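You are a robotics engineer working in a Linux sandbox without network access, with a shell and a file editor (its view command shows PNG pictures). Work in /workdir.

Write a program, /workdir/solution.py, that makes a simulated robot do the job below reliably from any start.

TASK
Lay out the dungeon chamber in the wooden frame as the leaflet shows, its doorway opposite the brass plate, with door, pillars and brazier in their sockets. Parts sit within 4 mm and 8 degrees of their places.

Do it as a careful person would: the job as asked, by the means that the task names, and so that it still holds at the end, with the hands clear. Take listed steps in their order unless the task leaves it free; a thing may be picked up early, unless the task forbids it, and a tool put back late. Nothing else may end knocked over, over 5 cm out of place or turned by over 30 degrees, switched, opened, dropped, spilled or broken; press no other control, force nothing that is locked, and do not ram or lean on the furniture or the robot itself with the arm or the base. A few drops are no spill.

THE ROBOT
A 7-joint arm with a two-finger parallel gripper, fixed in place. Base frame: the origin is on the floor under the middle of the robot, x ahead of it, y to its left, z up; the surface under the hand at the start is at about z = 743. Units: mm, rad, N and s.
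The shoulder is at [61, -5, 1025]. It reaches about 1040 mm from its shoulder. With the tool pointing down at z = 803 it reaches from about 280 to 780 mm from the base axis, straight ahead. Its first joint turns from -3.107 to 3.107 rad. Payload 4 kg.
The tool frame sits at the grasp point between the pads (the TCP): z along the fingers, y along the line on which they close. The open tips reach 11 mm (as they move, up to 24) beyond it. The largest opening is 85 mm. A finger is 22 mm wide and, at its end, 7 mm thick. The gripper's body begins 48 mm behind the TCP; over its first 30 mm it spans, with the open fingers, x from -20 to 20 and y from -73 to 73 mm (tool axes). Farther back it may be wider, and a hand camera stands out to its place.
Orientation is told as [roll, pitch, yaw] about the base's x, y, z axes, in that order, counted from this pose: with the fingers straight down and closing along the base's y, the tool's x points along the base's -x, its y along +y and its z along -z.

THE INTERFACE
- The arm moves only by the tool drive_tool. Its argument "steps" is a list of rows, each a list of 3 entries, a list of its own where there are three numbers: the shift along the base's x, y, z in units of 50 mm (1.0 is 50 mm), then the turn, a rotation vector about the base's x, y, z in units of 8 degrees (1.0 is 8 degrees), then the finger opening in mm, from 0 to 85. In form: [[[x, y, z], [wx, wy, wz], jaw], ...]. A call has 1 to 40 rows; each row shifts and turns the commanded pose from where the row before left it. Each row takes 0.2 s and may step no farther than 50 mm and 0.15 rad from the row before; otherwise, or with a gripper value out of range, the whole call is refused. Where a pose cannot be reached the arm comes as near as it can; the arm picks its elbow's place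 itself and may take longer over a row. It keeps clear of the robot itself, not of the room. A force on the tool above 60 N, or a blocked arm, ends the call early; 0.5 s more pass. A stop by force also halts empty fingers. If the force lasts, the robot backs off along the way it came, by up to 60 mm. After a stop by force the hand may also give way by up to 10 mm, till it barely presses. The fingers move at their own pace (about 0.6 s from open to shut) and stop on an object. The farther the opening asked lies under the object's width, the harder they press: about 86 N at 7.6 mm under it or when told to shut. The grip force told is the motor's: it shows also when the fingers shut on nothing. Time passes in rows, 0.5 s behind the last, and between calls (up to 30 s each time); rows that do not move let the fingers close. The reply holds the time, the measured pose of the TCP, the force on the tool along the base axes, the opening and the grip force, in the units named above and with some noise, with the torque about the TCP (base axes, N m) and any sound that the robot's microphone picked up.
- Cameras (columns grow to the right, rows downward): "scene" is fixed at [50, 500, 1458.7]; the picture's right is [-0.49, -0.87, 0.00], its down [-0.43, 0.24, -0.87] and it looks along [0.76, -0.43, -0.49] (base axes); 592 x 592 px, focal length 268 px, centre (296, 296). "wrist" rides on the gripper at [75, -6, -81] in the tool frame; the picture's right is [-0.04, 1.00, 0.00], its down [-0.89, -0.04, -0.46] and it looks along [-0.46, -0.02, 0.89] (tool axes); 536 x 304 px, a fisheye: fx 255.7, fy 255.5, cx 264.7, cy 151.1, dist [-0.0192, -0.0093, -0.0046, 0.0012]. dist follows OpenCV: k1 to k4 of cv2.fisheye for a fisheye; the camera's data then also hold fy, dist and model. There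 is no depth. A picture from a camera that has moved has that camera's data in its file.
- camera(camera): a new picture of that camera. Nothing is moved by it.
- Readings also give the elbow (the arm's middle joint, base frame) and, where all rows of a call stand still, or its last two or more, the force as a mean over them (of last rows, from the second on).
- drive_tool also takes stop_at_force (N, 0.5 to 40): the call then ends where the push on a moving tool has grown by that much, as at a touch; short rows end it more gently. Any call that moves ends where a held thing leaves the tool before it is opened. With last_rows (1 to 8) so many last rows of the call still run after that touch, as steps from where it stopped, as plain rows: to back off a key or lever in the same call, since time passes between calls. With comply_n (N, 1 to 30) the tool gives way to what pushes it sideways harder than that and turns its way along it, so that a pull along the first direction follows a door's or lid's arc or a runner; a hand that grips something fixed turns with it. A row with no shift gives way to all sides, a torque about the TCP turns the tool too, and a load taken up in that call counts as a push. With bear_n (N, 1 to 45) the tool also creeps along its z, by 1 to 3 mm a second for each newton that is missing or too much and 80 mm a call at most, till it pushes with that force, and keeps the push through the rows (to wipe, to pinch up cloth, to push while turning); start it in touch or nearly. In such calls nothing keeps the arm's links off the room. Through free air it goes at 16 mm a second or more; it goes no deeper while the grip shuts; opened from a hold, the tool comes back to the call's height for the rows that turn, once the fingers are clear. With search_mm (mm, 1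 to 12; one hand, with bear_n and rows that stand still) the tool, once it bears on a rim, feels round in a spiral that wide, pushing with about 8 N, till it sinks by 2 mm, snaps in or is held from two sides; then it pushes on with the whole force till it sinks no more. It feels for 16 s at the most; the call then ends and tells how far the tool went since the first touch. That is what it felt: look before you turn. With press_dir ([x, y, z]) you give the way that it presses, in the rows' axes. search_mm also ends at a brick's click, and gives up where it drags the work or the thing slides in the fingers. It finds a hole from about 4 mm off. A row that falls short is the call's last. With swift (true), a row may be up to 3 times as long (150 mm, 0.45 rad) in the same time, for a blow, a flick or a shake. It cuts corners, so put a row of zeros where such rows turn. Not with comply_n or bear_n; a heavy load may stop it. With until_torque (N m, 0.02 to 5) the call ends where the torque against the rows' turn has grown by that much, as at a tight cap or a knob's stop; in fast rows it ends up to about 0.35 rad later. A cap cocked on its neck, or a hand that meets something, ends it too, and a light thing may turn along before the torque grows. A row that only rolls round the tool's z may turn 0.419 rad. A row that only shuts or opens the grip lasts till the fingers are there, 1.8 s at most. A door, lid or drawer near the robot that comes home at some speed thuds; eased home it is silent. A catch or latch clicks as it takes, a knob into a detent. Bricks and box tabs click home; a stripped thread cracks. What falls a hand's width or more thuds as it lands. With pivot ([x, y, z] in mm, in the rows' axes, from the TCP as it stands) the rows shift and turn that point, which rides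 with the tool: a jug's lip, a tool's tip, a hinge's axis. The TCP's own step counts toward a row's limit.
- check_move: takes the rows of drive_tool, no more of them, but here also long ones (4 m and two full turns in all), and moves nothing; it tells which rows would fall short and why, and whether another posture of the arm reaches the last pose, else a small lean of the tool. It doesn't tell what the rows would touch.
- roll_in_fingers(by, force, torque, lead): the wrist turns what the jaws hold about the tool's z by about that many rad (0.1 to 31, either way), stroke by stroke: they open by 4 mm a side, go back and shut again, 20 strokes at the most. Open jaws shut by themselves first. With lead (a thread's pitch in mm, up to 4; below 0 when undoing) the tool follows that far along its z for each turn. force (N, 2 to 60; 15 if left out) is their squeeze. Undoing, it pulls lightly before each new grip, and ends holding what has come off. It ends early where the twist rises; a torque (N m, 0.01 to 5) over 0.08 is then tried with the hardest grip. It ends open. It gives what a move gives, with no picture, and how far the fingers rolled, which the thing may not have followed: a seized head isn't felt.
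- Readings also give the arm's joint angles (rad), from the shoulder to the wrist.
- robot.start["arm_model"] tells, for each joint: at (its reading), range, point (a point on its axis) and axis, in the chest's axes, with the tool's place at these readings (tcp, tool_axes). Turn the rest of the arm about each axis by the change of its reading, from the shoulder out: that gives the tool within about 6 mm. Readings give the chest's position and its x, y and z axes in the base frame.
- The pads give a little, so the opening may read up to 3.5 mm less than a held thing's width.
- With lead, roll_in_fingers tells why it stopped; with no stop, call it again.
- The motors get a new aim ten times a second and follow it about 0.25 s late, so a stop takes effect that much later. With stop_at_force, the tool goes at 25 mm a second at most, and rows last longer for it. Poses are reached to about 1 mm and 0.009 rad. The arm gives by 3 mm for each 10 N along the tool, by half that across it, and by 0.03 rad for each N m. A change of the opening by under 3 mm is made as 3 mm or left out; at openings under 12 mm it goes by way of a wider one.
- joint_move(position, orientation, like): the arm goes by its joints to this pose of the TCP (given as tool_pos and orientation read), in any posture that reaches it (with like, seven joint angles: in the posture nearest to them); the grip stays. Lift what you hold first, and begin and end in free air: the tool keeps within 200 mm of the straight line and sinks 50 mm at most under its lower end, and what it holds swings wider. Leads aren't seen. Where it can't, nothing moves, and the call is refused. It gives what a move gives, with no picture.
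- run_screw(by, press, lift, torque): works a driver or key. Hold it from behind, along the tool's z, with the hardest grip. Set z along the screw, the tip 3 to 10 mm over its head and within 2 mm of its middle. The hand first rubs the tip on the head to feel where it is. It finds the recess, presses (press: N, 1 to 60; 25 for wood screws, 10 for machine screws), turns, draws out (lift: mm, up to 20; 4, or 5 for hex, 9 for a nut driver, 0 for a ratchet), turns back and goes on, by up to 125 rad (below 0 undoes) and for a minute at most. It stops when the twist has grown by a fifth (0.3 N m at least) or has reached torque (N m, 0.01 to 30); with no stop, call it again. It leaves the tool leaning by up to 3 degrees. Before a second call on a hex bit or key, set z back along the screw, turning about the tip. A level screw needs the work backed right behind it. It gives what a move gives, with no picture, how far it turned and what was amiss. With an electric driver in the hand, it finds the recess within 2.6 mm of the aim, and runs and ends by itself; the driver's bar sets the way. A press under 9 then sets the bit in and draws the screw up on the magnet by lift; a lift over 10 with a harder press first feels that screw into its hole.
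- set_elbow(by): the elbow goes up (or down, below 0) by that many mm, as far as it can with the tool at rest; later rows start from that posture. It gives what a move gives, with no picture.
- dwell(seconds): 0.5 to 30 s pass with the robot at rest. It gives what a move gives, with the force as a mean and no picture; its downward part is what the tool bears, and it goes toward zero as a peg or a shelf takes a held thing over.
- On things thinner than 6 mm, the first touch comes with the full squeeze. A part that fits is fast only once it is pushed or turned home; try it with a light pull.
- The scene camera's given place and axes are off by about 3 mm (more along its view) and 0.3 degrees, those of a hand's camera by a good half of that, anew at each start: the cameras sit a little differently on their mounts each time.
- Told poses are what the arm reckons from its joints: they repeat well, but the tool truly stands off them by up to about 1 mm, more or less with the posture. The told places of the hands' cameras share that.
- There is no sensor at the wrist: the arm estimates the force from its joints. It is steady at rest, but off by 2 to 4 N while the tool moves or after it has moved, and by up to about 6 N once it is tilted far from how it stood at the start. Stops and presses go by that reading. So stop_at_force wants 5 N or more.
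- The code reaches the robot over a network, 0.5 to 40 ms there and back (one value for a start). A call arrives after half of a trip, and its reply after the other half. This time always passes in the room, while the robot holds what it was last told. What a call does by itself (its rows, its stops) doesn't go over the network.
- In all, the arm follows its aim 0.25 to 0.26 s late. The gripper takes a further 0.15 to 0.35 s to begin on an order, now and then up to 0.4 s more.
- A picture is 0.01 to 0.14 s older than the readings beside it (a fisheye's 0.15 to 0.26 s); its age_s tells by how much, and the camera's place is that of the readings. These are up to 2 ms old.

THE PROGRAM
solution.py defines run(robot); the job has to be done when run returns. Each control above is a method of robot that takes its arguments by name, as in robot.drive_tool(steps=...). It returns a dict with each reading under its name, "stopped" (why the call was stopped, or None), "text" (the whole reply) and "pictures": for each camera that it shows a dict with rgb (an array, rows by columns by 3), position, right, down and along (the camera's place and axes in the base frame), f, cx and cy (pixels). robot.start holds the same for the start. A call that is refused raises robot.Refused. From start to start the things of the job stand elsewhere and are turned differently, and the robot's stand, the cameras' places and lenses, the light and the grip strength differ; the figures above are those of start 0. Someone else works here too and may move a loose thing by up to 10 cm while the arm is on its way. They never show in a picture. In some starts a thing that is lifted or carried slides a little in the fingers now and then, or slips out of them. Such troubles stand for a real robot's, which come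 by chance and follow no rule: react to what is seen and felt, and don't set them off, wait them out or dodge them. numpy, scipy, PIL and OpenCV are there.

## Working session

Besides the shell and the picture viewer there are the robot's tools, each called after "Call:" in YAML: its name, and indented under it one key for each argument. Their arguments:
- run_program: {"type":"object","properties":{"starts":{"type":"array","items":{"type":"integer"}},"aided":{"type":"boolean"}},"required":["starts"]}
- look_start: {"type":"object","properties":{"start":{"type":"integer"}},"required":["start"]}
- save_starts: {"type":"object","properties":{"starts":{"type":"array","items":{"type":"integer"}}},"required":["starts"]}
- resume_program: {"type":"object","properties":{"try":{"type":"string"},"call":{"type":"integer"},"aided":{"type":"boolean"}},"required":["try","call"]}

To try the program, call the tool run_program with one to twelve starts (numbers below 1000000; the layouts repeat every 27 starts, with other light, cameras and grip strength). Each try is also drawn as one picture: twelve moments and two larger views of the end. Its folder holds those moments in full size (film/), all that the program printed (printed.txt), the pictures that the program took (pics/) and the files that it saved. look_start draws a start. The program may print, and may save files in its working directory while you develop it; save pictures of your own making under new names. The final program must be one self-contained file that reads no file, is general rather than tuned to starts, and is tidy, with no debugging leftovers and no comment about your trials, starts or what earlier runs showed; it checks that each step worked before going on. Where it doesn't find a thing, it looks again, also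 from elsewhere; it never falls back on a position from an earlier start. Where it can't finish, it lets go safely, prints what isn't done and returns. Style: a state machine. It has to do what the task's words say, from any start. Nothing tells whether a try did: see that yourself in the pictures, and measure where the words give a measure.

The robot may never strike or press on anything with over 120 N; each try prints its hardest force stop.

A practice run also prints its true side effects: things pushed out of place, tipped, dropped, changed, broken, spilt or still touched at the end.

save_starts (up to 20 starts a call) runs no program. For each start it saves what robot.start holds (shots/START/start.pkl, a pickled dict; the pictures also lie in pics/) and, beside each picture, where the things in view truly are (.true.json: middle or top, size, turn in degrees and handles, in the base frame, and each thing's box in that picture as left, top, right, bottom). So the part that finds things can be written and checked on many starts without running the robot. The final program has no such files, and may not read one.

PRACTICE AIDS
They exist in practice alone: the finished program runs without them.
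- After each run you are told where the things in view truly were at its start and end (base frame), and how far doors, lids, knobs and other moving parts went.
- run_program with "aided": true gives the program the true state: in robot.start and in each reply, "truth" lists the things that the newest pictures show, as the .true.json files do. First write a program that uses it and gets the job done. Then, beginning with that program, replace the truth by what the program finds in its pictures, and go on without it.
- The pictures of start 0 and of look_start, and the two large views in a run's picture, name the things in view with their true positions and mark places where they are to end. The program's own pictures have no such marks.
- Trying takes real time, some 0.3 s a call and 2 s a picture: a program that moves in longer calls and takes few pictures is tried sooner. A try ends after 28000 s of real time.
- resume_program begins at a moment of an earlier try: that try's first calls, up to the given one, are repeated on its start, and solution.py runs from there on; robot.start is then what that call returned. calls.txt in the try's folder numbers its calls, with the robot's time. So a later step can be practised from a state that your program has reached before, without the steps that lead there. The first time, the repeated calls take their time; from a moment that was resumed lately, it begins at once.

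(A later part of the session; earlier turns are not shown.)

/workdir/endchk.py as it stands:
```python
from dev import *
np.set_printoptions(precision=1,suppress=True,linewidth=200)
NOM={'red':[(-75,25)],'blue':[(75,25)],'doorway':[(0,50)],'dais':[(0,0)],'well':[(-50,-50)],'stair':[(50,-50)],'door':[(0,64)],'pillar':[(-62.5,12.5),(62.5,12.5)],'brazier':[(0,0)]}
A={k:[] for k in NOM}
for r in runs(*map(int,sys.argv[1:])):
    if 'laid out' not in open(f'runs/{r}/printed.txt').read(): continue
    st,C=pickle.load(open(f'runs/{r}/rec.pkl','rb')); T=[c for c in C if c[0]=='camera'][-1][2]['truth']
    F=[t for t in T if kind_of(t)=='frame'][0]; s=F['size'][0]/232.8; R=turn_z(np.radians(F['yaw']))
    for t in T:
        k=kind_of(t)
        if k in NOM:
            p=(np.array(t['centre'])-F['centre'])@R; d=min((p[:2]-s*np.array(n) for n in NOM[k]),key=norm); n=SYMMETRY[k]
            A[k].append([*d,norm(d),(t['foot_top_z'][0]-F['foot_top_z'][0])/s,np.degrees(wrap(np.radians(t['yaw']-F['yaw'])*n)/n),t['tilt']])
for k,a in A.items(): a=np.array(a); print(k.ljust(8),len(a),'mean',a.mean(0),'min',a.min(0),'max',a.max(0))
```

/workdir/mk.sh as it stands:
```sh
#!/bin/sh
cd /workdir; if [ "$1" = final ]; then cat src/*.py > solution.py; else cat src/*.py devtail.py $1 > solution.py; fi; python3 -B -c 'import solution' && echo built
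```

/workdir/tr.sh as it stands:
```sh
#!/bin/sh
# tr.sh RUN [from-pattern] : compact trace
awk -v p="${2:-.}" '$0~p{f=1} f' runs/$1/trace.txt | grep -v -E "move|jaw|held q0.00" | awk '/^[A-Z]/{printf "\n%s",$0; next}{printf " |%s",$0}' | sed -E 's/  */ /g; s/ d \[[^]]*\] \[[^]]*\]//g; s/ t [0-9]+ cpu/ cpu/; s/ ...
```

View /workdir/runs/056_start49/film.png

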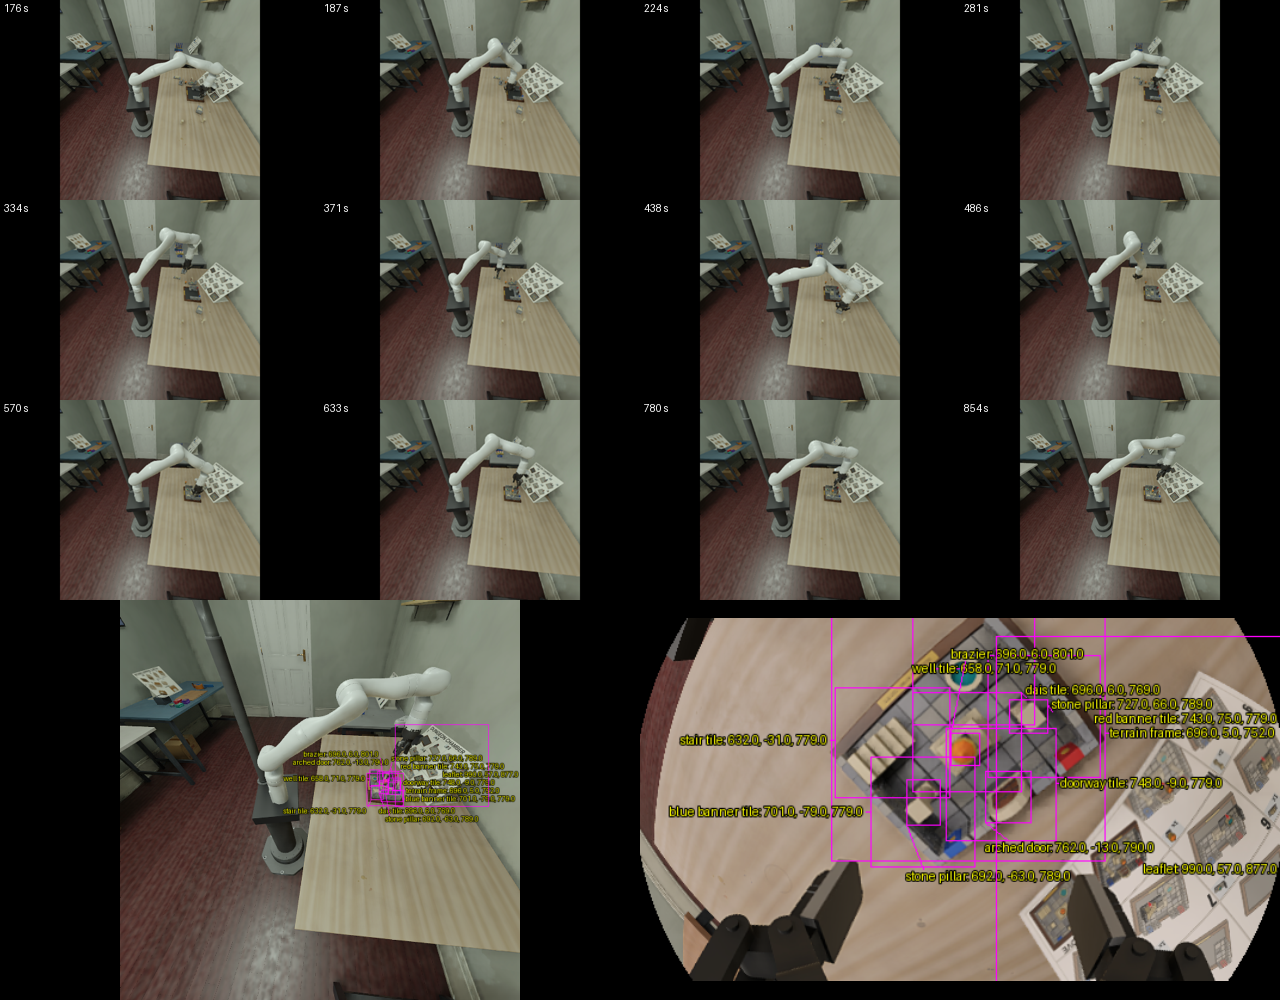

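```bash
cd /workdir && ./mk.sh
```

```text
built
```

Call:
run_program:
  starts: [2011,2012,2013,2014,2015,2016,2017,2018,2019,2020,2021,2022]
  aided: true

```text
start 2011: the program ran to its end; ended at 586 s after 295 calls; force stops 0; side effects: none; picture: runs/057_start2011/film.png
truly, at the start (base frame, mm): terrain frame middle [661.0, -42.0, 758.0], turned -85.0 degrees; red banner tile middle [590.0, 216.0, 771.0], turned 159.0 degrees; blue banner tile middle [509.0, -176.0, 771.0], turned 91.0 degrees; doorway tile middle [714.0, -237.0, 771.0], turned -96.0 degrees; dais tile middle [673.0, 280.0, 762.0], turned -31.0 degrees; well tile middle [794.0, 154.0, 771.0], turned -7.0 degrees; stair tile middle [526.0, -325.0, 771.0], turned 180.0 degrees; arched door middle [755.0, 318.0, 778.0], turned -83.0 degrees; stone pillar middle [691.0, -314.0, 777.0], turned -114.0 degrees; stone pillar middle [526.0, -419.0, 777.0], turned -66.0 degrees; brazier middle [650.0, 212.0, 771.0], turned -106.0 degrees
truly, at the end (base frame, mm): terrain frame middle [661.0, -42.0, 758.0], turned -85.0 degrees; red banner tile middle [680.0, 35.0, 783.0], turned -85.0 degrees; blue banner tile middle [692.0, -114.0, 783.0], turned -85.0 degrees; doorway tile middle [711.0, -39.0, 783.0], turned -85.0 degrees; dais tile middle [662.0, -42.0, 774.0], turned -85.0 degrees; well tile middle [608.0, 4.0, 783.0], turned -85.0 degrees; stair tile middle [617.0, -94.0, 783.0], turned -85.0 degrees; arched door middle [725.0, -38.0, 793.0], turned 95.0 degrees; stone pillar middle [679.0, -103.0, 792.0], turned -175.0 degrees; stone pillar middle [669.0, 22.0, 792.0], turned -85.0 degrees; brazier middle [662.0, -43.0, 804.0], turned -176.0 degrees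; leaflet middle [920.0, -201.0, 885.0], turned -97.0 degrees
The chamber is laid out.
{'approach': 14, 'lost': 2, 'search': 2, 'inspect': 3} cpu 119

start 2012: the program ran to its end; ended at 581 s after 294 calls; force stops 0; side effects: none; picture: runs/057_start2012/film.png
truly, at the start (base frame, mm): terrain frame middle [590.0, 1.0, 746.0], turned -98.0 degrees; red banner tile middle [778.0, 66.0, 760.0], turned -96.0 degrees; blue banner tile middle [725.0, -193.0, 760.0], turned -11.0 degrees; doorway tile middle [535.0, -290.0, 760.0], turned 169.0 degrees; dais tile middle [599.0, 334.0, 750.0], turned 9.0 degrees; well tile middle [553.0, 200.0, 760.0], turned -93.0 degrees; stair tile middle [551.0, -198.0, 760.0], turned -25.0 degrees; arched door middle [674.0, -373.0, 766.0], turned -12.0 degrees; stone pillar middle [704.0, 327.0, 765.0], turned -100.0 degrees; stone pillar middle [757.0, -348.0, 765.0], turned -91.0 degrees; brazier middle [704.0, 204.0, 760.0], turned -137.0 degrees
truly, at the end (base frame, mm): terrain frame middle [590.0, 1.0, 746.0], turned -98.0 degrees; red banner tile middle [627.0, 74.0, 772.0], turned -98.0 degrees; blue banner tile middle [605.0, -80.0, 772.0], turned -98.0 degrees; doorway tile middle [641.0, -7.0, 772.0], turned -98.0 degrees; dais tile middle [591.0, 1.0, 762.0], turned 82.0 degrees; well tile middle [547.0, 60.0, 772.0], turned -98.0 degrees; stair tile middle [532.0, -42.0, 772.0], turned -98.0 degrees; arched door middle [655.0, -10.0, 783.0], turned 82.0 degrees; stone pillar middle [613.0, 63.0, 782.0], turned -8.0 degrees; stone pillar middle [594.0, -65.0, 782.0], turned 82.0 degrees; brazier middle [591.0, 1.0, 793.0], turned 172.0 degrees; leaflet middle [985.0, 10.0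, 880.0], turned -94.0 degrees
The chamber is laid out.
{'straighten': 2, 'approach': 11, 'search': 1, 'miss': 7, 'put_aside': 1, 'inspect': 2} cpu 159

start 2013: the program ran to its end; ended at 447 s after 245 calls; force stops 0; side effects: none; picture: runs/057_start2013/film.png
truly, at the start (base frame, mm): terrain frame middle [631.0, 76.0, 758.0], turned -85.0 degrees; red banner tile middle [645.0, 254.0, 772.0], turned -84.0 degrees; blue banner tile middle [742.0, -120.0, 772.0], turned -4.0 degrees; doorway tile middle [532.0, -192.0, 772.0], turned -178.0 degrees; dais tile middle [469.0, 451.0, 762.0], turned 30.0 degrees; well tile middle [534.0, -94.0, 772.0], turned -31.0 degrees; stair tile middle [513.0, 280.0, 772.0], turned -89.0 degrees; arched door middle [628.0, -242.0, 779.0], turned 162.0 degrees; stone pillar middle [587.0, 327.0, 778.0], turned -135.0 degrees; stone pillar middle [787.0, 405.0, 778.0], turned -119.0 degrees; brazier middle [651.0, -203.0, 772.0], turned -103.0 degrees
truly, at the end (base frame, mm): terrain frame middle [631.0, 76.0, 758.0], turned -85.0 degrees; red banner tile middle [651.0, 157.0, 784.0], turned -85.0 degrees; blue banner tile middle [665.0, 0.0, 784.0], turned -85.0 degrees; doorway tile middle [684.0, 80.0, 784.0], turned -85.0 degrees; dais tile middle [632.0, 75.0, 774.0], turned 95.0 degrees; well tile middle [574.0, 124.0, 784.0], turned -85.0 degrees; stair tile middle [584.0, 20.0, 784.0], turned -85.0 degrees; arched door middle [698.0, 81.0, 795.0], turned -85.0 degrees; stone pillar middle [651.0, 12.0, 794.0], turned 95.0 degrees; stone pillar middle [639.0, 143.0, 794.0], turned -85.0 degrees; brazier middle [632.0, 75.0, 806.0], turned -85.0 degrees; leaflet middle [913.0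, -11.0, 891.0], turned -94.0 degrees
The chamber is laid out.
{'approach': 11} cpu 84

start 2014: the program ran to its end; ended at 472 s after 256 calls; force stops 0; side effects: none; picture: runs/057_start2014/film.png
truly, at the start (base frame, mm): terrain frame middle [585.0, -54.0, 740.0], turned -100.0 degrees; red banner tile middle [761.0, 12.0, 753.0], turned -114.0 degrees; blue banner tile middle [446.0, -318.0, 753.0], turned -129.0 degrees; doorway tile middle [684.0, -215.0, 753.0], turned -139.0 degrees; dais tile middle [613.0, 283.0, 743.0], turned -5.0 degrees; well tile middle [559.0, -220.0, 753.0], turned -17.0 degrees; stair tile middle [562.0, 179.0, 753.0], turned -122.0 degrees; arched door middle [753.0, 134.0, 759.0], turned -92.0 degrees; stone pillar middle [681.0, -374.0, 758.0], turned -125.0 degrees; stone pillar middle [625.0, -355.0, 758.0], turned -117.0 degrees; brazier middle [884.0, 245.0, 753.0], turned -89.0 degrees
truly, at the end (base frame, mm): terrain frame middle [502.0, -43.0, 740.0], turned -101.0 degrees; red banner tile middle [541.0, 24.0, 764.0], turned -101.0 degrees; blue banner tile middle [512.0, -119.0, 764.0], turned -101.0 degrees; doorway tile middle [550.0, -52.0, 764.0], turned -101.0 degrees; dais tile middle [503.0, -42.0, 755.0], turned 79.0 degrees; well tile middle [464.0, 15.0, 764.0], turned -101.0 degrees; stair tile middle [446.0, -80.0, 764.0], turned -101.0 degrees; arched door middle [564.0, -55.0, 774.0], turned -101.0 degrees; stone pillar middle [502.0, -105.0, 773.0], turned 169.0 degrees; stone pillar middle [527.0, 14.0, 773.0], turned -12.0 degrees; brazier middle [504.0, -42.0, 785.0], turned -102.0 degrees
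The chamber is laid out.
{'straighten': 2, 'approach': 12, 'search_frame': 1} cpu 88

start 2015: the program ran to its end; ended at 719 s after 348 calls; force stops 0; side effects: none; picture: runs/057_start2015/film.png
truly, at the start (base frame, mm): terrain frame middle [615.0, 250.0, 759.0], turned -74.0 degrees; red banner tile middle [704.0, 503.0, 773.0], turned -42.0 degrees; blue banner tile middle [525.0, -4.0, 773.0], turned -92.0 degrees; doorway tile middle [816.0, 149.0, 773.0], turned -69.0 degrees; dais tile middle [400.0, 506.0, 763.0], turned -16.0 degrees; well tile middle [624.0, 73.0, 773.0], turned 25.0 degrees; stair tile middle [436.0, 363.0, 773.0], turned -93.0 degrees; arched door middle [744.0, -4.0, 779.0], turned 40.0 degrees; stone pillar middle [679.0, -8.0, 778.0], turned -28.0 degrees; stone pillar middle [579.0, 596.0, 778.0], turned -60.0 degrees; brazier middle [611.0, 436.0, 773.0], turned -124.0 degrees
truly, at the end (base frame, mm): terrain frame middle [616.0, 250.0, 759.0], turned -74.0 degrees; red banner tile middle [620.0, 332.0, 785.0], turned -74.0 degrees; blue banner tile middle [662.0, 183.0, 785.0], turned -74.0 degrees; doorway tile middle [666.0, 264.0, 785.0], turned -74.0 degrees; dais tile middle [616.0, 252.0, 775.0], turned 106.0 degrees; well tile middle [552.0, 286.0, 785.0], turned -74.0 degrees; stair tile middle [581.0, 188.0, 785.0], turned -74.0 degrees; arched door middle [680.0, 268.0, 796.0], turned 106.0 degrees; stone pillar middle [611.0, 317.0, 795.0], turned 106.0 degrees; stone pillar middle [647.0, 192.0, 795.0], turned 16.0 degrees; brazier middle [617.0, 252.0, 806.0], turned -165.0 degrees; leaflet middle [979.0, 258.0, 891.0], turned -78.0 degrees
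The chamber is laid out.
{'approach': 15, 'search': 4, 'lost': 1, 'inspect': 2, 'miss': 2} cpu 262

start 2016: the program ran to its end; ended at 474 s after 236 calls; force stops 0; side effects: none; picture: runs/057_start2016/film.png
truly, at the start (base frame, mm): terrain frame middle [681.0, 78.0, 743.0], turned -93.0 degrees; red banner tile middle [622.0, -193.0, 755.0], turned -9.0 degrees; blue banner tile middle [483.0, -160.0, 755.0], turned -118.0 degrees; doorway tile middle [801.0, 298.0, 755.0], turned -155.0 degrees; dais tile middle [531.0, 339.0, 746.0], turned 20.0 degrees; well tile middle [509.0, 219.0, 755.0], turned 84.0 degrees; stair tile middle [475.0, -63.0, 755.0], turned 147.0 degrees; arched door middle [718.0, 404.0, 761.0], turned -98.0 degrees; stone pillar middle [746.0, -230.0, 760.0], turned -82.0 degrees; stone pillar middle [717.0, -318.0, 760.0], turned -55.0 degrees; brazier middle [676.0, 370.0, 755.0], turned -137.0 degrees
truly, at the end (base frame, mm): terrain frame middle [681.0, 78.0, 743.0], turned -93.0 degrees; red banner tile middle [708.0, 146.0, 766.0], turned -93.0 degrees; blue banner tile middle [701.0, 7.0, 766.0], turned -93.0 degrees; doorway tile middle [728.0, 75.0, 766.0], turned -93.0 degrees; dais tile middle [682.0, 78.0, 757.0], turned 87.0 degrees; well tile middle [637.0, 127.0, 766.0], turned -93.0 degrees; stair tile middle [633.0, 35.0, 766.0], turned -93.0 degrees; arched door middle [741.0, 74.0, 775.0], turned -94.0 degrees; stone pillar middle [690.0, 18.0, 774.0], turned -4.0 degrees; stone pillar middle [697.0, 136.0, 774.0], turned 87.0 degrees; brazier middle [682.0, 78.0, 785.0], turned 177.0 degrees; leaflet middle [964.0, 11.0, 871.0], turned -84.0 degrees
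The chamber is laid out.
{'approach': 10, 'miss': 2} cpu 126

start 2017: the program ran to its end; ended at 494 s after 272 calls; force stops 0; side effects: none; picture: runs/057_start2017/film.png
truly, at the start (base frame, mm): terrain frame middle [551.0, 102.0, 744.0], turned -87.0 degrees; red banner tile middle [476.0, 334.0, 758.0], turned -9.0 degrees; blue banner tile middle [671.0, 363.0, 758.0], turned -88.0 degrees; doorway tile middle [526.0, -100.0, 758.0], turned 6.0 degrees; dais tile middle [503.0, 499.0, 748.0], turned -39.0 degrees; well tile middle [727.0, -49.0, 758.0], turned -60.0 degrees; stair tile middle [602.0, -181.0, 758.0], turned -141.0 degrees; arched door middle [554.0, -266.0, 765.0], turned 74.0 degrees; stone pillar middle [579.0, 266.0, 764.0], turned -81.0 degrees; stone pillar middle [734.0, 461.0, 764.0], turned -97.0 degrees; brazier middle [704.0, -226.0, 758.0], turned -122.0 degrees
truly, at the end (base frame, mm): terrain frame middle [551.0, 102.0, 744.0], turned -87.0 degrees; red banner tile middle [574.0, 182.0, 770.0], turned -87.0 degrees; blue banner tile middle [582.0, 25.0, 770.0], turned -87.0 degrees; doorway tile middle [603.0, 105.0, 770.0], turned -87.0 degrees; dais tile middle [551.0, 103.0, 761.0], turned 93.0 degrees; well tile middle [496.0, 152.0, 770.0], turned -87.0 degrees; stair tile middle [502.0, 48.0, 770.0], turned -87.0 degrees; arched door middle [618.0, 107.0, 781.0], turned -87.0 degrees; stone pillar middle [562.0, 168.0, 780.0], turned 3.0 degrees; stone pillar middle [569.0, 37.0, 780.0], turned 3.0 degrees; brazier middle [552.0, 103.0, 792.0], turned -87.0 degrees; leaflet middle [908.0, 85.0, 872.0], turned -93.0 degrees
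The chamber is laid out.
{'approach': 11, 'miss': 8} cpu 85

start 2018: the program ran to its end; ended at 428 s after 232 calls; force stops 0; side effects: none; picture: runs/057_start2018/film.png
truly, at the start (base frame, mm): terrain frame middle [655.0, -11.0, 754.0], turned -147.0 degrees; red banner tile middle [775.0, 191.0, 766.0], turned -102.0 degrees; blue banner tile middle [487.0, -290.0, 766.0], turned -126.0 degrees; doorway tile middle [659.0, -233.0, 766.0], turned -103.0 degrees; dais tile middle [649.0, 307.0, 757.0], turned -31.0 degrees; well tile middle [534.0, -206.0, 766.0], turned 7.0 degrees; stair tile middle [463.0, 159.0, 766.0], turned -54.0 degrees; arched door middle [608.0, 160.0, 773.0], turned -93.0 degrees; stone pillar middle [609.0, -320.0, 772.0], turned -82.0 degrees; stone pillar middle [661.0, -462.0, 772.0], turned -149.0 degrees; brazier middle [560.0, 160.0, 766.0], turned -145.0 degrees
truly, at the end (base frame, mm): terrain frame middle [656.0, -11.0, 754.0], turned -147.0 degrees; red banner tile middle [731.0, 8.0, 778.0], turned -147.0 degrees; blue banner tile middle [608.0, -72.0, 778.0], turned -147.0 degrees; doorway tile middle [683.0, -52.0, 778.0], turned -147.0 degrees; dais tile middle [657.0, -11.0, 769.0], turned 33.0 degrees; well tile middle [671.0, 56.0, 778.0], turned -147.0 degrees; stair tile middle [589.0, 4.0, 778.0], turned -147.0 degrees; arched door middle [691.0, -64.0, 788.0], turned -147.0 degrees; stone pillar middle [612.0, -55.0, 787.0], turned -58.0 degrees; stone pillar middle [715.0, 12.0, 787.0], turned -57.0 degrees; brazier middle [658.0, -11.0, 799.0], turned -147.0 degrees; leaflet middle [918.0, -188.0, 886.0], turned -104.0 degrees
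The chamber is laid out.
{'approach': 10, 'miss': 1} cpu 91

start 2019: the program ran to its end; ended at 622 s after 318 calls; force stops 0; side effects: none; picture: runs/057_start2019/film.png
truly, at the start (base frame, mm): terrain frame middle [704.0, -32.0, 744.0], turned -107.0 degrees; red banner tile middle [869.0, 136.0, 758.0], turned -105.0 degrees; blue banner tile middle [481.0, -314.0, 758.0], turned -116.0 degrees; doorway tile middle [638.0, -248.0, 758.0], turned -139.0 degrees; dais tile middle [611.0, 334.0, 748.0], turned -46.0 degrees; well tile middle [506.0, -220.0, 758.0], turned -12.0 degrees; stair tile middle [574.0, 175.0, 758.0], turned -84.0 degrees; arched door middle [588.0, -414.0, 764.0], turned 5.0 degrees; stone pillar middle [578.0, -331.0, 763.0], turned -134.0 degrees; stone pillar middle [831.0, 207.0, 763.0], turned -98.0 degrees; brazier middle [708.0, 165.0, 758.0], turned -131.0 degrees
truly, at the end (base frame, mm): terrain frame middle [705.0, -32.0, 744.0], turned -107.0 degrees; red banner tile middle [752.0, 35.0, 770.0], turned -107.0 degrees; blue banner tile middle [707.0, -114.0, 770.0], turned -107.0 degrees; doorway tile middle [754.0, -46.0, 770.0], turned -107.0 degrees; dais tile middle [706.0, -33.0, 760.0], turned 73.0 degrees; well tile middle [671.0, 32.0, 770.0], turned -106.0 degrees; stair tile middle [641.0, -67.0, 770.0], turned -107.0 degrees; arched door middle [768.0, -51.0, 781.0], turned 73.0 degrees; stone pillar middle [736.0, 26.0, 780.0], turned -17.0 degrees; stone pillar middle [698.0, -98.0, 780.0], turned -17.0 degrees; brazier middle [705.0, -33.0, 791.0], turned 164.0 degrees; leaflet middle [906.0, -196.0, 871.0], turned -102.0 degrees
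The chamber is laid out.
{'straighten': 2, 'approach': 14, 'lost': 3, 'search': 3, 'inspect': 4, 'miss': 4} cpu 123

start 2020: the program ran to its end; ended at 584 s after 276 calls; force stops 0; side effects: none; picture: runs/057_start2020/film.png
truly, at the start (base frame, mm): terrain frame middle [665.0, -6.0, 752.0], turned -105.0 degrees; red banner tile middle [506.0, -170.0, 766.0], turned 117.0 degrees; blue banner tile middle [580.0, -299.0, 766.0], turned -107.0 degrees; doorway tile middle [629.0, 246.0, 766.0], turned -114.0 degrees; dais tile middle [608.0, 376.0, 756.0], turned -25.0 degrees; well tile middle [784.0, 206.0, 766.0], turned 174.0 degrees; stair tile middle [695.0, -228.0, 766.0], turned -128.0 degrees; arched door middle [795.0, 275.0, 773.0], turned -99.0 degrees; stone pillar middle [662.0, -363.0, 772.0], turned -126.0 degrees; stone pillar middle [459.0, -355.0, 772.0], turned -108.0 degrees; brazier middle [692.0, 226.0, 766.0], turned -105.0 degrees
truly, at the end (base frame, mm): terrain frame middle [665.0, -6.0, 752.0], turned -105.0 degrees; red banner tile middle [713.0, 64.0, 779.0], turned -105.0 degrees; blue banner tile middle [670.0, -90.0, 779.0], turned -105.0 degrees; doorway tile middle [716.0, -21.0, 779.0], turned -105.0 degrees; dais tile middle [666.0, -6.0, 769.0], turned 75.0 degrees; well tile middle [629.0, 59.0, 779.0], turned -106.0 degrees; stair tile middle [601.0, -42.0, 779.0], turned -106.0 degrees; arched door middle [731.0, -25.0, 790.0], turned -105.0 degrees; stone pillar middle [697.0, 55.0, 789.0], turned -16.0 degrees; stone pillar middle [661.0, -74.0, 789.0], turned -16.0 degrees; brazier middle [667.0, -6.0, 801.0], turned -105.0 degrees; leaflet middle [990.0, 57.0, 877.0],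 turned -89.0 degrees
The chamber is laid out.
{'approach': 11, 'miss': 1, 'search': 2, 'search_table': 1} cpu 183

start 2021: the program ran to its end; ended at 449 s after 244 calls; force stops 0; side effects: none; picture: runs/057_start2021/film.png
truly, at the start (base frame, mm): terrain frame middle [554.0, 241.0, 747.0], turned -109.0 degrees; red banner tile middle [658.0, 474.0, 759.0], turned -87.0 degrees; blue banner tile middle [496.0, 0.0, 759.0], turned -63.0 degrees; doorway tile middle [827.0, 52.0, 759.0], turned -93.0 degrees; dais tile middle [499.0, 575.0, 750.0], turned 40.0 degrees; well tile middle [449.0, 408.0, 759.0], turned 59.0 degrees; stair tile middle [631.0, 10.0, 759.0], turned -168.0 degrees; arched door middle [711.0, -17.0, 765.0], turned 63.0 degrees; stone pillar middle [542.0, 418.0, 764.0], turned -61.0 degrees; stone pillar middle [601.0, -186.0, 764.0], turned -75.0 degrees; brazier middle [590.0, 417.0, 759.0], turned -67.0 degrees
truly, at the end (base frame, mm): terrain frame middle [554.0, 241.0, 747.0], turned -109.0 degrees; red banner tile middle [600.0, 299.0, 770.0], turned -109.0 degrees; blue banner tile middle [554.0, 166.0, 770.0], turned -109.0 degrees; doorway tile middle [599.0, 224.0, 770.0], turned -109.0 degrees; dais tile middle [554.0, 240.0, 761.0], turned 70.0 degrees; well tile middle [526.0, 301.0, 770.0], turned -109.0 degrees; stair tile middle [495.0, 213.0, 770.0], turned -109.0 degrees; arched door middle [612.0, 220.0, 780.0], turned 71.0 degrees; stone pillar middle [586.0, 292.0, 779.0], turned -19.0 degrees; stone pillar middle [546.0, 181.0, 779.0], turned -20.0 degrees; brazier middle [554.0, 240.0, 790.0], turned -21.0 degrees; leaflet middle [951.0, 271.0, 876.0], turned -76.0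 degrees
The chamber is laid out.
{'approach': 11} cpu 90

start 2022: the program ran to its end; ended at 485 s after 240 calls; force stops 0; side effects: none; picture: runs/057_start2022/film.png
truly, at the start (base frame, mm): terrain frame middle [595.0, -77.0, 746.0], turned -117.0 degrees; red banner tile middle [653.0, -289.0, 759.0], turned 162.0 degrees; blue banner tile middle [480.0, -314.0, 759.0], turned -91.0 degrees; doorway tile middle [730.0, 77.0, 759.0], turned -8.0 degrees; dais tile middle [642.0, 339.0, 749.0], turned 7.0 degrees; well tile middle [442.0, -202.0, 759.0], turned -35.0 degrees; stair tile middle [512.0, 201.0, 759.0], turned -80.0 degrees; arched door middle [717.0, 177.0, 765.0], turned 14.0 degrees; stone pillar middle [611.0, -388.0, 764.0], turned -73.0 degrees; stone pillar middle [469.0, -416.0, 764.0], turned -102.0 degrees; brazier middle [590.0, 158.0, 759.0], turned -57.0 degrees
truly, at the end (base frame, mm): terrain frame middle [596.0, -77.0, 746.0], turned -117.0 degrees; red banner tile middle [653.0, -21.0, 771.0], turned -117.0 degrees; blue banner tile middle [584.0, -157.0, 771.0], turned -117.0 degrees; doorway tile middle [641.0, -100.0, 771.0], turned -117.0 degrees; dais tile middle [597.0, -78.0, 761.0], turned 63.0 degrees; well tile middle [574.0, -8.0, 771.0], turned -117.0 degrees; stair tile middle [529.0, -99.0, 771.0], turned -117.0 degrees; arched door middle [654.0, -106.0, 782.0], turned 63.0 degrees; stone pillar middle [636.0, -27.0, 781.0], turned 63.0 degrees; stone pillar middle [579.0, -139.0, 781.0], turned -27.0 degrees; brazier middle [597.0, -78.0, 792.0], turned -117.0 degrees; leaflet middle [944.0, -169.0, 879.0], turned -109.0 degrees
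The chamber is laid out.
{'approach': 11, 'miss': 2} cpu 123
```

```bash
cd /workdir; cp -r src bak/src_057; python3 endchk.py 57; for r in 2012 2017 2019 2016 2022 2015; do echo == $r; ./tr.sh 057_start$r . 300 | grep -E "^(PRESS)" | grep misses | sed -E 's/ F \[[^]]*\]//' | cut -c1-140; done
```

```text
red      12 mean [-0.5  0.8  1.1 12.   0.   0. ] min [-1.3 -0.3  0.1 11.3  0.   0. ] max [ 0.4  1.8  2.  12.7  0.   0. ]
blue     12 mean [ 0.6  0.5  0.8 12.   0.   0. ] min [-0.1  0.   0.1 11.3  0.   0. ] max [ 1.1  1.2  1.2 12.7  0.   0. ]
doorway  12 mean [ 0.4  0.5  0.9 12.   0.   0. ] min [-0.9 -0.4  0.1 11.3  0.   0. ] max [ 1.4  1.3  1.9 12.7  0.   0. ]
dais     12 mean [-0.2  0.8  1.2 12.  -0.1  0. ] min [-1.9  0.1  1.  11.3 -1.   0. ] max [ 1.1  1.3  2.  12.7  0.   0. ]
well     12 mean [-0.8  0.2  0.9 12.   0.   0. ] min [-1.3 -0.5  0.1 11.3 -1.   0. ] max [ 0.1  1.2  1.4 12.7  1.   0. ]
stair    12 mean [-0.8  0.4  1.1 12.  -0.1  0. ] min [-1.5 -0.3  0.7 11.3 -1.   0. ] max [ 0.9  0.8  1.7 12.7  0.   0. ]
door     12 mean [ 0.4  0.8  1.3 16.  -0.1  0. ] min [-1.5  0.1  0.3 15.4 -1.   0. ] max [ 1.8  1.7  2.  16.6  0.   0. ]
pillar   24 mean [-0.1  0.8  1.2 16.  -0.2  0. ] min [-1.9 -0.3  0.4 15.4 -1.   0. ] max [ 1.5  1.9  2.2 16.6  0.   0. ]
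brazier  12 mean [-0.2  1.1  1.5 32.9 -0.3  0. ] min [-1.7  0.3  1.  32.1 -2.   0. ] max [ 1.1  1.9  2.2 33.8  1.   0. ]
== 2012
PRESS [right pillar] call 208 cpu 122 | offset [ 0.5 0.7 17.2] misses [-0.2 0.6 5.2]
PRESS [right pillar] call 212 cpu 122 | offset [ 0.6 -0.5 16.8] misses [-0.1 -0.3 5. ]
PRESS [right pillar] call 216 cpu 122 | offset [ 1.7 0. 17.3] misses [ 0.8 -0.3 4.9]
PRESS [right pillar] call 220 cpu 122 | offset [-1.5 -0.6 17.2] misses [-1.4 -0.4 4.9]
PRESS [right pillar] call 224 cpu 122 | offset [ 0.5 1.4 18.4] misses [0.8 2.3 5.8]
PRESS [right pillar] call 228 cpu 122 | offset [ 1.3 -0.1 16.7] misses [1.5 0.5 5.4]
PRESS [right pillar] call 232 cpu 122 | offset [ 0. -1.6 16.3] misses [-0.2 -1.1 4.9]
== 2017
PRESS [door] call 161 cpu 71 | offset [-0.2 0.3 18.6] misses [-0.7 0.6 6.6]
PRESS [door] call 165 cpu 71 | offset [ 0.4 -0.3 18.2] misses [0.4 0.4 6.5]
PRESS [door] call 169 cpu 71 | offset [-0.1 -1.4 18.9] misses [-0.7 -0.7 6.7]
PRESS [door] call 173 cpu 71 | offset [ 0.9 -0.9 18.1] misses [ 1.4 -0.7 6.6]
PRESS [door] call 177 cpu 71 | offset [ 0.3 -1.6 18.1] misses [ 0.1 -0.9 6.6]
PRESS [door] call 181 cpu 71 | offset [ 0.8 1.6 23.2] misses [ 0.7 1.4 11.7]
PRESS [door] call 185 cpu 71 | offset [-0.3 -0.3 6.5] misses [ 0.7 1.4 11.7]
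PRESS [right pillar] call 237 cpu 78 | offset [-0.9 0.1 17.9] misses [-0.9 0.7 4.1]
PRESS [right pillar] call 241 cpu 78 | offset [ 0.2 0.1 -0.1] misses [-0.9 0.7 4.1]
== 2019
PRESS [right pillar] call 271 cpu 117 | offset [ 0.7 0.2 19. ] misses [ 0.6 -0.4 6.5]
PRESS [right pillar] call 275 cpu 117 | offset [-0.5 0.3 18.6] misses [-1. -0. 5.4]
PRESS [right pillar] call 279 cpu 117 | offset [ 0.9 1.7 18.7] misses [0.7 2. 6.7]
PRESS [right pillar] call 283 cpu 117 | offset [ 1. -0.1 19.2] misses [-0.5 0.3 5.6]
PRESS [right pillar] call 287 cpu 117 | offset [-0.8 -1.4 1.5] misses [-0.5 0.3 5.6]
== 2016
PRESS [door] call 161 cpu 87 | offset [ 0.5 0. 16.5] misses [0.2 0.7 4.6]
PRESS [door] call 165 cpu 87 | offset [-0.7 0.7 0.5] misses [0.2 0.7 4.6]
PRESS [right pillar] call 201 cpu 99 | offset [ 0.3 0.2 16.5] misses [0.8 0.9 6. ]
PRESS [right pillar] call 205 cpu 99 | offset [-0.6 0.6 1.4] misses [0.8 0.9 6. ]
== 2022
PRESS [right pillar] call 201 cpu 89 | offset [-0.2 0.7 17.1] misses [-0.1 0.5 5.2]
PRESS [right pillar] call 205 cpu 89 | offset [ 0.4 -0.1 17.5] misses [ 0.5 -0.7 5.8]
PRESS [right pillar] call 209 cpu 89 | offset [-2. 0. 1.] misses [ 0.5 -0.7 5.8]
== 2015
PRESS [right pillar] call 309 cpu 257 | offset [ 0.2 0.3 16.4] misses [0.2 0. 3.5]
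PRESS [right pillar] call 313 cpu 257 | offset [-1. 0.6 15.8] misses [-0.6 0.2 3.7]
PRESS [right pillar] call 317 cpu 257 | offset [ 0.9 -0.1 -0.5] misses [-0.6 0.2 3.7]
```

```bash
cd /workdir && for b in 032 036 052 057; do echo == $b; for d in runs/${b}_*; do ./tr.sh $(basename $d) . 300 | grep -E "^PRESS" | grep -E "offset \[[^]]* (1[0-9]|2[0-9])\.[0-9]? ?\]" | sed -E 's/PRESS \[([^]]*)\].*/\1/' | sort | uniq -c | awk -v d=$(basename $d) '{printf "%s:%s%s%s ", substr(d,10), $1,$2,$3}'; done; echo; done; ./tr.sh 057_start2012 'PLAN .right pillar' 300 | head -24 | cut -c1-260
```

```text
== 032
162:7rightpillar 163:7brazier 165:1leftpillar 167:2brazier 168:3brazier 170:1brazier 172:4door 173:1leftpillar 
== 036
216:1rightpillar 217:1rightpillar 220:2brazier 221:1rightpillar 222:1brazier 222:2rightpillar 226:1door 227:1brazier 
== 052
230:7door 236:7rightpillar 
== 057
2012:7rightpillar 2015:2rightpillar 2016:1door 2016:1rightpillar 2017:6door 2017:1rightpillar 2018:1daistile 2019:4rightpillar 2020:1door 2022:2rightpillar 

PLAN [right pillar] call 194 cpu 120 | cost 5.7 width 18.1 hold [-1.3 0. 57.7] stopover None q [-0.5 1.3 0. 0.5 -0.1 1.1 0.6] tilt 0
APPROACH [right pillar] call 194 cpu 120 | see right pillar True q0.40 err [ 0.3 0.6 -0.9] yaw 0.9 tilt 0/0
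TAKE [right pillar] call 197 cpu 121 | see right pillar True q0.79 err [-0.6 1.1 -1.3] yaw -0.2 tilt 0/0
CARRY [right pillar] call 201 cpu 121
AIM [right pillar] call 203 cpu 121 | held q0.63/0.70 err [-0.2 1.8 -0.6] yaw 0.5 tilt 4/0 | see frame True q0.66 err [ 0.1 -0.1 -0.7] yaw -0.5 tilt 0/0 | see blue banner tile True q0.76 err [-0.4 0.1 -1.1] yaw -0.2 tilt 0/0
AIM [right pillar] call 205 cpu 121 | held q0.76/0.76 err [-0.6 1.6 -0.4] yaw -0.4 tilt 0/3 | see frame True q0.66 err [-0.1 -0.2 -0.6] yaw -0.4 tilt 0/0 | see blue banner tile True q0.76 err [-0.6 0. -1.1] yaw -0.4 tilt 0/0
LOWER [right pillar] call 206 cpu 122 | offset [-0.2 0.6 5.2] F [0.8 3.3 0.5]
PRESS [right pillar] call 208 cpu 122 | offset [ 0.5 0.7 17.2] F [ 1.2 2.1 -3.4] misses [-0.2 0.6 5.2]
LOWER [right pillar] call 210 cpu 122 | offset [-0.1 -0.3 5. ] F [ 1.5 4.8 -0.6] misses [-0.2 0.6 5.2]
PRESS [right pillar] call 212 cpu 122 | offset [ 0.6 -0.5 16.8] F [-1.2 3.6 -2. ] misses [-0.1 -0.3 5. ]
LOWER [right pillar] call 214 cpu 122 | offset [ 0.8 -0.3 4.9] F [ 0.8 1.7 -0.9] misses [-0.1 -0.3 5. ]
PRESS [right pillar] call 216 cpu 122 | offset [ 1.7 0. 17.3] F [ 1.1 4. -2.1] misses [ 0.8 -0.3 4.9]
LOWER [right pillar] call 218 cpu 122 | offset [-1.4 -0.4 4.9] F [-0.1 2.6 0.1] misses [ 0.8 -0.3 4.9]
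PRESS [right pillar] call 220 cpu 122 | offset [-1.5 -0.6 17.2] F [ 2.1 2.1 -1.6] misses [-1.4 -0.4 4.9]
LOWER [right pillar] call 222 cpu 122 | offset [0.8 2.3 5.8] F [-0.6 3.1 0.8] misses [-1.4 -0.4 4.9]
PRESS [right pillar] call 224 cpu 122 | offset [ 0.5 1.4 18.4] F [-0.3 2.3 -4.6] misses [0.8 2.3 5.8]
LOWER [right pillar] call 226 cpu 122 | offset [1.5 0.5 5.4] F [ 1. 2.8 -0.7] misses [0.8 2.3 5.8]
PRESS [right pillar] call 228 cpu 122 | offset [ 1.3 -0.1 16.7] F [-0.6 4.2 -3.3] misses [1.5 0.5 5.4]
LOWER [right pillar] call 230 cpu 122 | offset [-0.2 -1.1 4.9] F [ 0.6 3.6 -0.1] misses [1.5 0.5 5.4]
PRESS [right pillar] call 232 cpu 122 | offset [ 0. -1.6 16.3] F [ 0.2 1.6 -3. ] misses [-0.2 -1.1 4.9]
PUT_ASIDE [right pillar] call 234 cpu 122
CARRY [right pillar] call 235 cpu 122
AIM [right pillar] call 236 cpu 122 | held q0.66/0.68 err [ 0.7 1.7 -1. ] yaw -0.5 tilt 0/4
```

```bash
cd /workdir && cat dev.py | head -80; cat src/e_arm.py
```

```text
import glob,pickle,json,sys,time
from PIL import Image
for f in sorted(glob.glob('/workdir/src/*.py')): exec(compile(open(f).read(),f,'exec'))
KIND={'terrain':'frame','arched':'door','stone':'pillar'}
def kind_of(t): w=t['name'].split()[0]; return KIND.get(w,w)
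def true_things(truth,s=None):
    if s is None: s=[t for t in truth if kind_of(t)=='frame'][0]['size'][0]/232
    return [Thing(kind_of(t),SHAPES[kind_of(t)],Pose(turn_z(np.radians(t['yaw'])),t['centre'][:2]+[t['foot_top_z'][0]+FRAME_BOARD*s*(kind_of(t)=='frame')]),s) for t in truth if kind_of(t)!='leaflet']
def grid(ims,w):
    ims=list(ims)
    while len(ims)%w: ims.append(ims[0]*0)
    return np.vstack([np.hstack(ims[i:i+w]) for i in range(0,len(ims),w)])
def save(im,f='pics/a.png'): Image.fromarray(np.clip(im,0,255).astype(np.uint8)).save('/workdir/'+f)
def overlay(v,things,centre=None,half=None,n=390,others=()):
    if centre is None: centre=things[0].middle
    if half is None: half=things[0].radius*1.1
    c=v.project(centre); k=n/(2*half*v.focal[0]/norm(centre-v.pose.p))
    U=np.stack(np.meshgrid(np.arange(n),np.arange(n)),-1); im=v.colours(c+(U-n/2)/k).clip(0,255).astype(np.uint8).copy()
    for t in things:
        m=EdgeMatch(v,t,[o for o in list(things)+list(others) if o is not t],2)
        for p,a,l,o,w in zip(m.pixels,m.across,m.length,m.offset,m.weight):
            d=a[::-1]*[1,-1]*l*.2
            cv2.line(im,tuple((((p-d-c)*k+n/2)*16).astype(int)),tuple((((p+d-c)*k+n/2)*16).astype(int)),(0,255,0) if abs(o)<.8 and w>0.01 else (255,0,255),1,cv2.LINE_AA,4)
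    return im
def load_log(run):
    L=pickle.load(open(f'/workdir/runs/{run}/log.pkl','rb')); V=[]
    for l in L:
        v=View(l['pic'],in_the_way=[Thing('fingers',fingers(round(l['w'])),Pose(*l['pose']),1)] if l['tag']!='scene' else []); v.tag=l['tag']; v.log=l; V.append(v)
    return V
RUNS=['007_start%d'%s for s in (0,1,3,5,6,34,35,9,38,10)]
_recs={}
def snap(run,call):
    """view + believed things at the first picture taken at or after that call"""
    if run not in _recs: _recs.clear(); _recs[run]=pickle.load(open(f'/workdir/runs/{run}/rec.pkl','rb'))[1],pickle.load(open(f'/workdir/runs/{run}/snaps.pkl','rb'))
    C,S=_recs[run]; s=[s for s in S if s['call']>call][0]; r=C[s['call']-1][2]
    v=View(r['pictures']['wrist'],Pose(*S[-1]['mount']),hand(Pose(*s['pose']),s['width'])[:1])
    if S[-1]['cast'] is not None: v.cast=S[-1]['cast']
    v.truth=r.get('truth'); v.snap=s; v.hand=Pose(*s['pose']); v.things={n:Thing(k,SHAPES[k],Pose(R,p),sc) for n,(k,R,p,sc) in s['things'].items()}
    return v
import re
def calls(run,pat): return [(int(re.search(r'call (\d+)',l).group(1)),re.search(r'\[(.*?)\]',l).group(1)) for l in open(f'/workdir/runs/{run}/trace.txt') if re.match(pat,l)]
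def runs(*ns): return [p.split('/')[-2] for n in ns for p in sorted(glob.glob('/workdir/runs/%03d_start*/snaps.pkl'%n))]
def job_at(run,call,name):
    """a Job with the believed scene at the first picture after that call"""
    v=snap(run,call); start=pickle.load(open(f'/workdir/runs/{run}/rec.pkl','rb'))[0]
    j=Job(type('R',(),dict(start=start))); c=j.scene; s=v.snap
    c.mount=Pose(*s['mount']); c.cast,c.table,c.scale,c.seated,c.things=s['cast'],s['table'],s['scale'],list(s['seated']),v.things; j.name=name
    return j,v
def pic(run,n,like,width):
    """view from a final-build run's saved picture; calibration from the dev run 'like' of the same start"""
    def load(n):
        d=json.load(open(f'/workdir/runs/{run}/pics/{n:03d}_wrist.json')); d['rgb']=np.array(Image.open(f'/workdir/runs/{run}/pics/{n:03d}_wrist.png').convert('RGB')); return d
    s=snap(like,30); cam=s.hand.inverse()@s.told; d=load(n); h=View(d).told@cam.inverse(); h=Pose(Rotation.from_matrix(h.R).as_matrix(),h.p)
    v=View(d,Pose(*s.snap['mount']),hand(h,width)[:1]); v.cast=s.cast; v.hand=h; v.things=s.things; v.snap=s.snap
    return v


# ---------------------------------------------------------------- the arm

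TOOL_DOWN = np.diag([-1.0, 1.0, -1.0])
CAMERA_OUTWARD = np.diag([1.0, -1.0, -1.0])
LOWEST_JOINTS = np.array([-2.0, 0.1, -1.0, 0.2, -1.6, 0.25, -2.9])
HIGHEST_JOINTS = np.array([2.0, 2.1, 1.0, 2.45, 1.6, 2.0, 2.9])
STILL = np.zeros(3)
TOUCH, PUSH = 6.0, 10.0
GIVE = 0.4  # mm for each newton


def hand_axes(heading, lean=0.0):
    """Tool axes with the camera on the side of the heading; with a lean above 0 the fingers point that way too."""
    return turn_z(heading) @ turn_y(-lean) @ CAMERA_OUTWARD


def heading_and_tilt(axes):
    """Splits tool axes into a turn about the vertical and a tilt that follows it."""
    R = axes @ CAMERA_OUTWARD
    heading = np.arctan2(R[1, 0] - R[0, 1], R[0, 0] + R[1, 1])
    return heading, turn_vector(R @ turn_z(-heading))


class Arm:
    """Moves the tool and keeps the last readings."""

    def __init__(self, robot):
        self.robot = robot
        start = robot.start
        model = start["arm_model"]
        chest = Pose(np.array(start["chest axes"]).T, start["chest position"])
        joints = chest(model["point"])
        self.shoulder = np.r_[joints[0, :2], joints[1, 2]]
        self.upper_arm, self.forearm = norm(joints[3] - joints[1]), norm(joints[5] - joints[3])
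        self.span = self.upper_arm + self.forearm - 12
        self.hand_length = norm(chest(model["tcp"]) - joints[5])
        self.jaw = min(85.0, start["width"])
        self._note(start)
        self.aim = self.pose

    def _note(self, reply):
        self.pose = Pose(Rotation.from_euler("xyz", reply["orientation"]).as_matrix() @ TOOL_DOWN, reply["tool_pos"])
        self.joints = np.array(reply["joint angles"])
        self.width = reply["width"]
        self.force = np.array(reply["force"])
        self.stopped = bool(reply.get("stopped"))

    def wrist(self, pose):
        return pose.p - pose.R[:, 2] * self.hand_length - self.shoulder

    def bearing(self, pose):
        x, y, _ = self.wrist(pose)
        return np.arctan2(y, x)

    def posture(self, pose):
        """The joint angles for a pose within the arm's span, with the elbow up."""
        wrist, a, b = self.wrist(pose), self.upper_arm, self.forearm
        elbow = np.arccos(np.clip((wrist @ wrist - a * a - b * b) / (2 * a * b), -1, 1))
        shoulder = np.arctan2(norm(wrist[:2]), wrist[2]) - np.arctan2(b * np.sin(elbow), a + b * np.cos(elbow))
        R = (turn_z(self.bearing(pose)) @ turn_y(shoulder + elbow)).T @ pose.R
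        return np.array([self.bearing(pose), shoulder, 0, elbow, -np.arctan2(R[1, 2], R[0, 2]),
                         np.arccos(np.clip(R[2, 2], -1, 1)), np.arctan2(R[2, 1], R[2, 0])])

    def reaches(self, pose):
        if norm(self.wrist(pose)) > self.span:
            return False
        joints = self.posture(pose)
        return bool(np.all((LOWEST_JOINTS < joints) & (joints < HIGHEST_JOINTS)))

    def is_twisted(self):
        return np.abs(self.joints - self.posture(self.pose))[:6].max() > 1.0

    def untwist(self):
        """Takes the elbow-up posture at the present pose, if the joints can go there."""
        orientation = Rotation.from_matrix(self.pose.R @ TOOL_DOWN).as_euler("xyz")
        with contextlib.suppress(self.robot.Refused):
            self._note(self.robot.joint_move(position=self.pose.p.tolist(), orientation=orientation.tolist(),
                                             like=self.posture(self.pose).tolist()))
            self.aim = self.pose

    def eased(self, pose):
        """The pose, with the hand leaning outward as far as the arm's length requires."""
        for _ in range(10):
            wrist = self.wrist(pose)
            if norm(wrist) <= self.span:
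                break
            lean = (norm(wrist) - self.span + 1) / self.hand_length
            pose = pose.turned(lean * unit(np.cross(wrist, UP)), pose.p)
        return pose

    def _wound_heading(self, pose, joints):
        """The pose's heading, counted on through as much of a turn as the joints have made."""
        roughly = self.bearing(pose) + joints[6] + joints[4] * np.cos(joints[5])
        return roughly + wrap(heading_and_tilt(pose.R)[0] - roughly)

    def line(self, goal):
        """Poses on the straight way to the goal, turning the way that the last joint allows."""
        tilt, goal_tilt = heading_and_tilt(self.pose.R)[1], heading_and_tilt(goal.R)[1]
        heading = self._wound_heading(self.pose, self.joints)
        swing = self._wound_heading(goal, self.posture(goal)) - heading
        if abs(wrap(swing)) < 0.2 and norm(goal.p[:2] - self.pose.p[:2]) < 60:
            swing = wrap(swing)
        count = int(max(norm(goal.p - self.pose.p) / 40, (abs(swing) + norm(goal_tilt - tilt)) / 0.13)) + 1
        return [Pose(turn(tilt + (goal_tilt - tilt) * t) @ hand_axes(heading + swing * t),
                     self.pose.p + (goal.p - self.pose.p) * t) for t in np.arange(1, count + 1) / count]

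    def follow(self, poses, pace=45.0, **options):
        """Drives through the poses, making up for what the last move missed; tells whether the last one was reached."""
        poses = [self.eased(pose) for pose in poses]
        rows = []
        for a, b in zip([self.aim] + poses, poses + poses[-1:]):
            shift, swing = b.p - a.p, turn_vector(b.R @ a.R.T)
            count = int(max(norm(shift) / pace, norm(swing) / 0.145)) + 1
            rows += count * [self._row(shift / count, swing / count)]
        for first in range(0, len(rows), 40):
            reply = self.robot.drive_tool(steps=rows[first:first + 40], **options)
            self._note(reply)
            if self.stopped or "out of reach" in reply["text"]:
                self.aim = self.pose
                return False
        self.aim = poses[-1]
        if norm(self.pose.p - self.aim.p) > 2 and unit(self.pose.p - self.aim.p) @ self.force > 7:
            self.stopped = True
            return False
        too_small_to_mend = norm(turn_vector(self.aim.R @ self.pose.R.T)) < 0.007
        self.aim = Pose(self.aim.R if too_small_to_mend else self.pose.R, self.pose.p)
        return True

    def move(self, goal, **options):
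        return self.follow(self.line(goal), **options)

    def descend(self, poses, pace=45.0):
        """Drives down through the poses; tells whether the way was free. The force is an estimate: it feels twice."""
        if self.follow(poses, pace, stop_at_force=TOUCH):
            return True
        rest = [pose for pose in poses[:-1] if pose.p[2] < self.pose.p[2]]
        return self.follow(rest + poses[-1:], pace, stop_at_force=TOUCH)

    def bear(self, force, shift=STILL, wiggle=0.0):
        """Pushes straight down with that force while it shifts and turns to and fro, and goes on pushing."""
        rows = [self._row(shift)] + [self._row(STILL, k * wiggle * UP) for k in (1, -1, -1, 1)]
        self._note(self.robot.drive_tool(steps=rows, bear_n=force, press_dir=[0, 0, -1]))
        self.aim = self.pose.shifted(-GIVE * force * UP)

    def back_off(self):
        self.move(self.pose.shifted(-40 * self.pose.R[:, 2]), pace=12)

    def set_jaw(self, opening):
        self.jaw = float(np.clip(opening, 0, 85))
        self._note(self.robot.drive_tool(steps=3 * [self._row()]))

    def _row(self, shift=STILL, swing=STILL):
        return [(shift / 50).tolist(), (np.degrees(swing) / 8).tolist(), self.jaw]
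```

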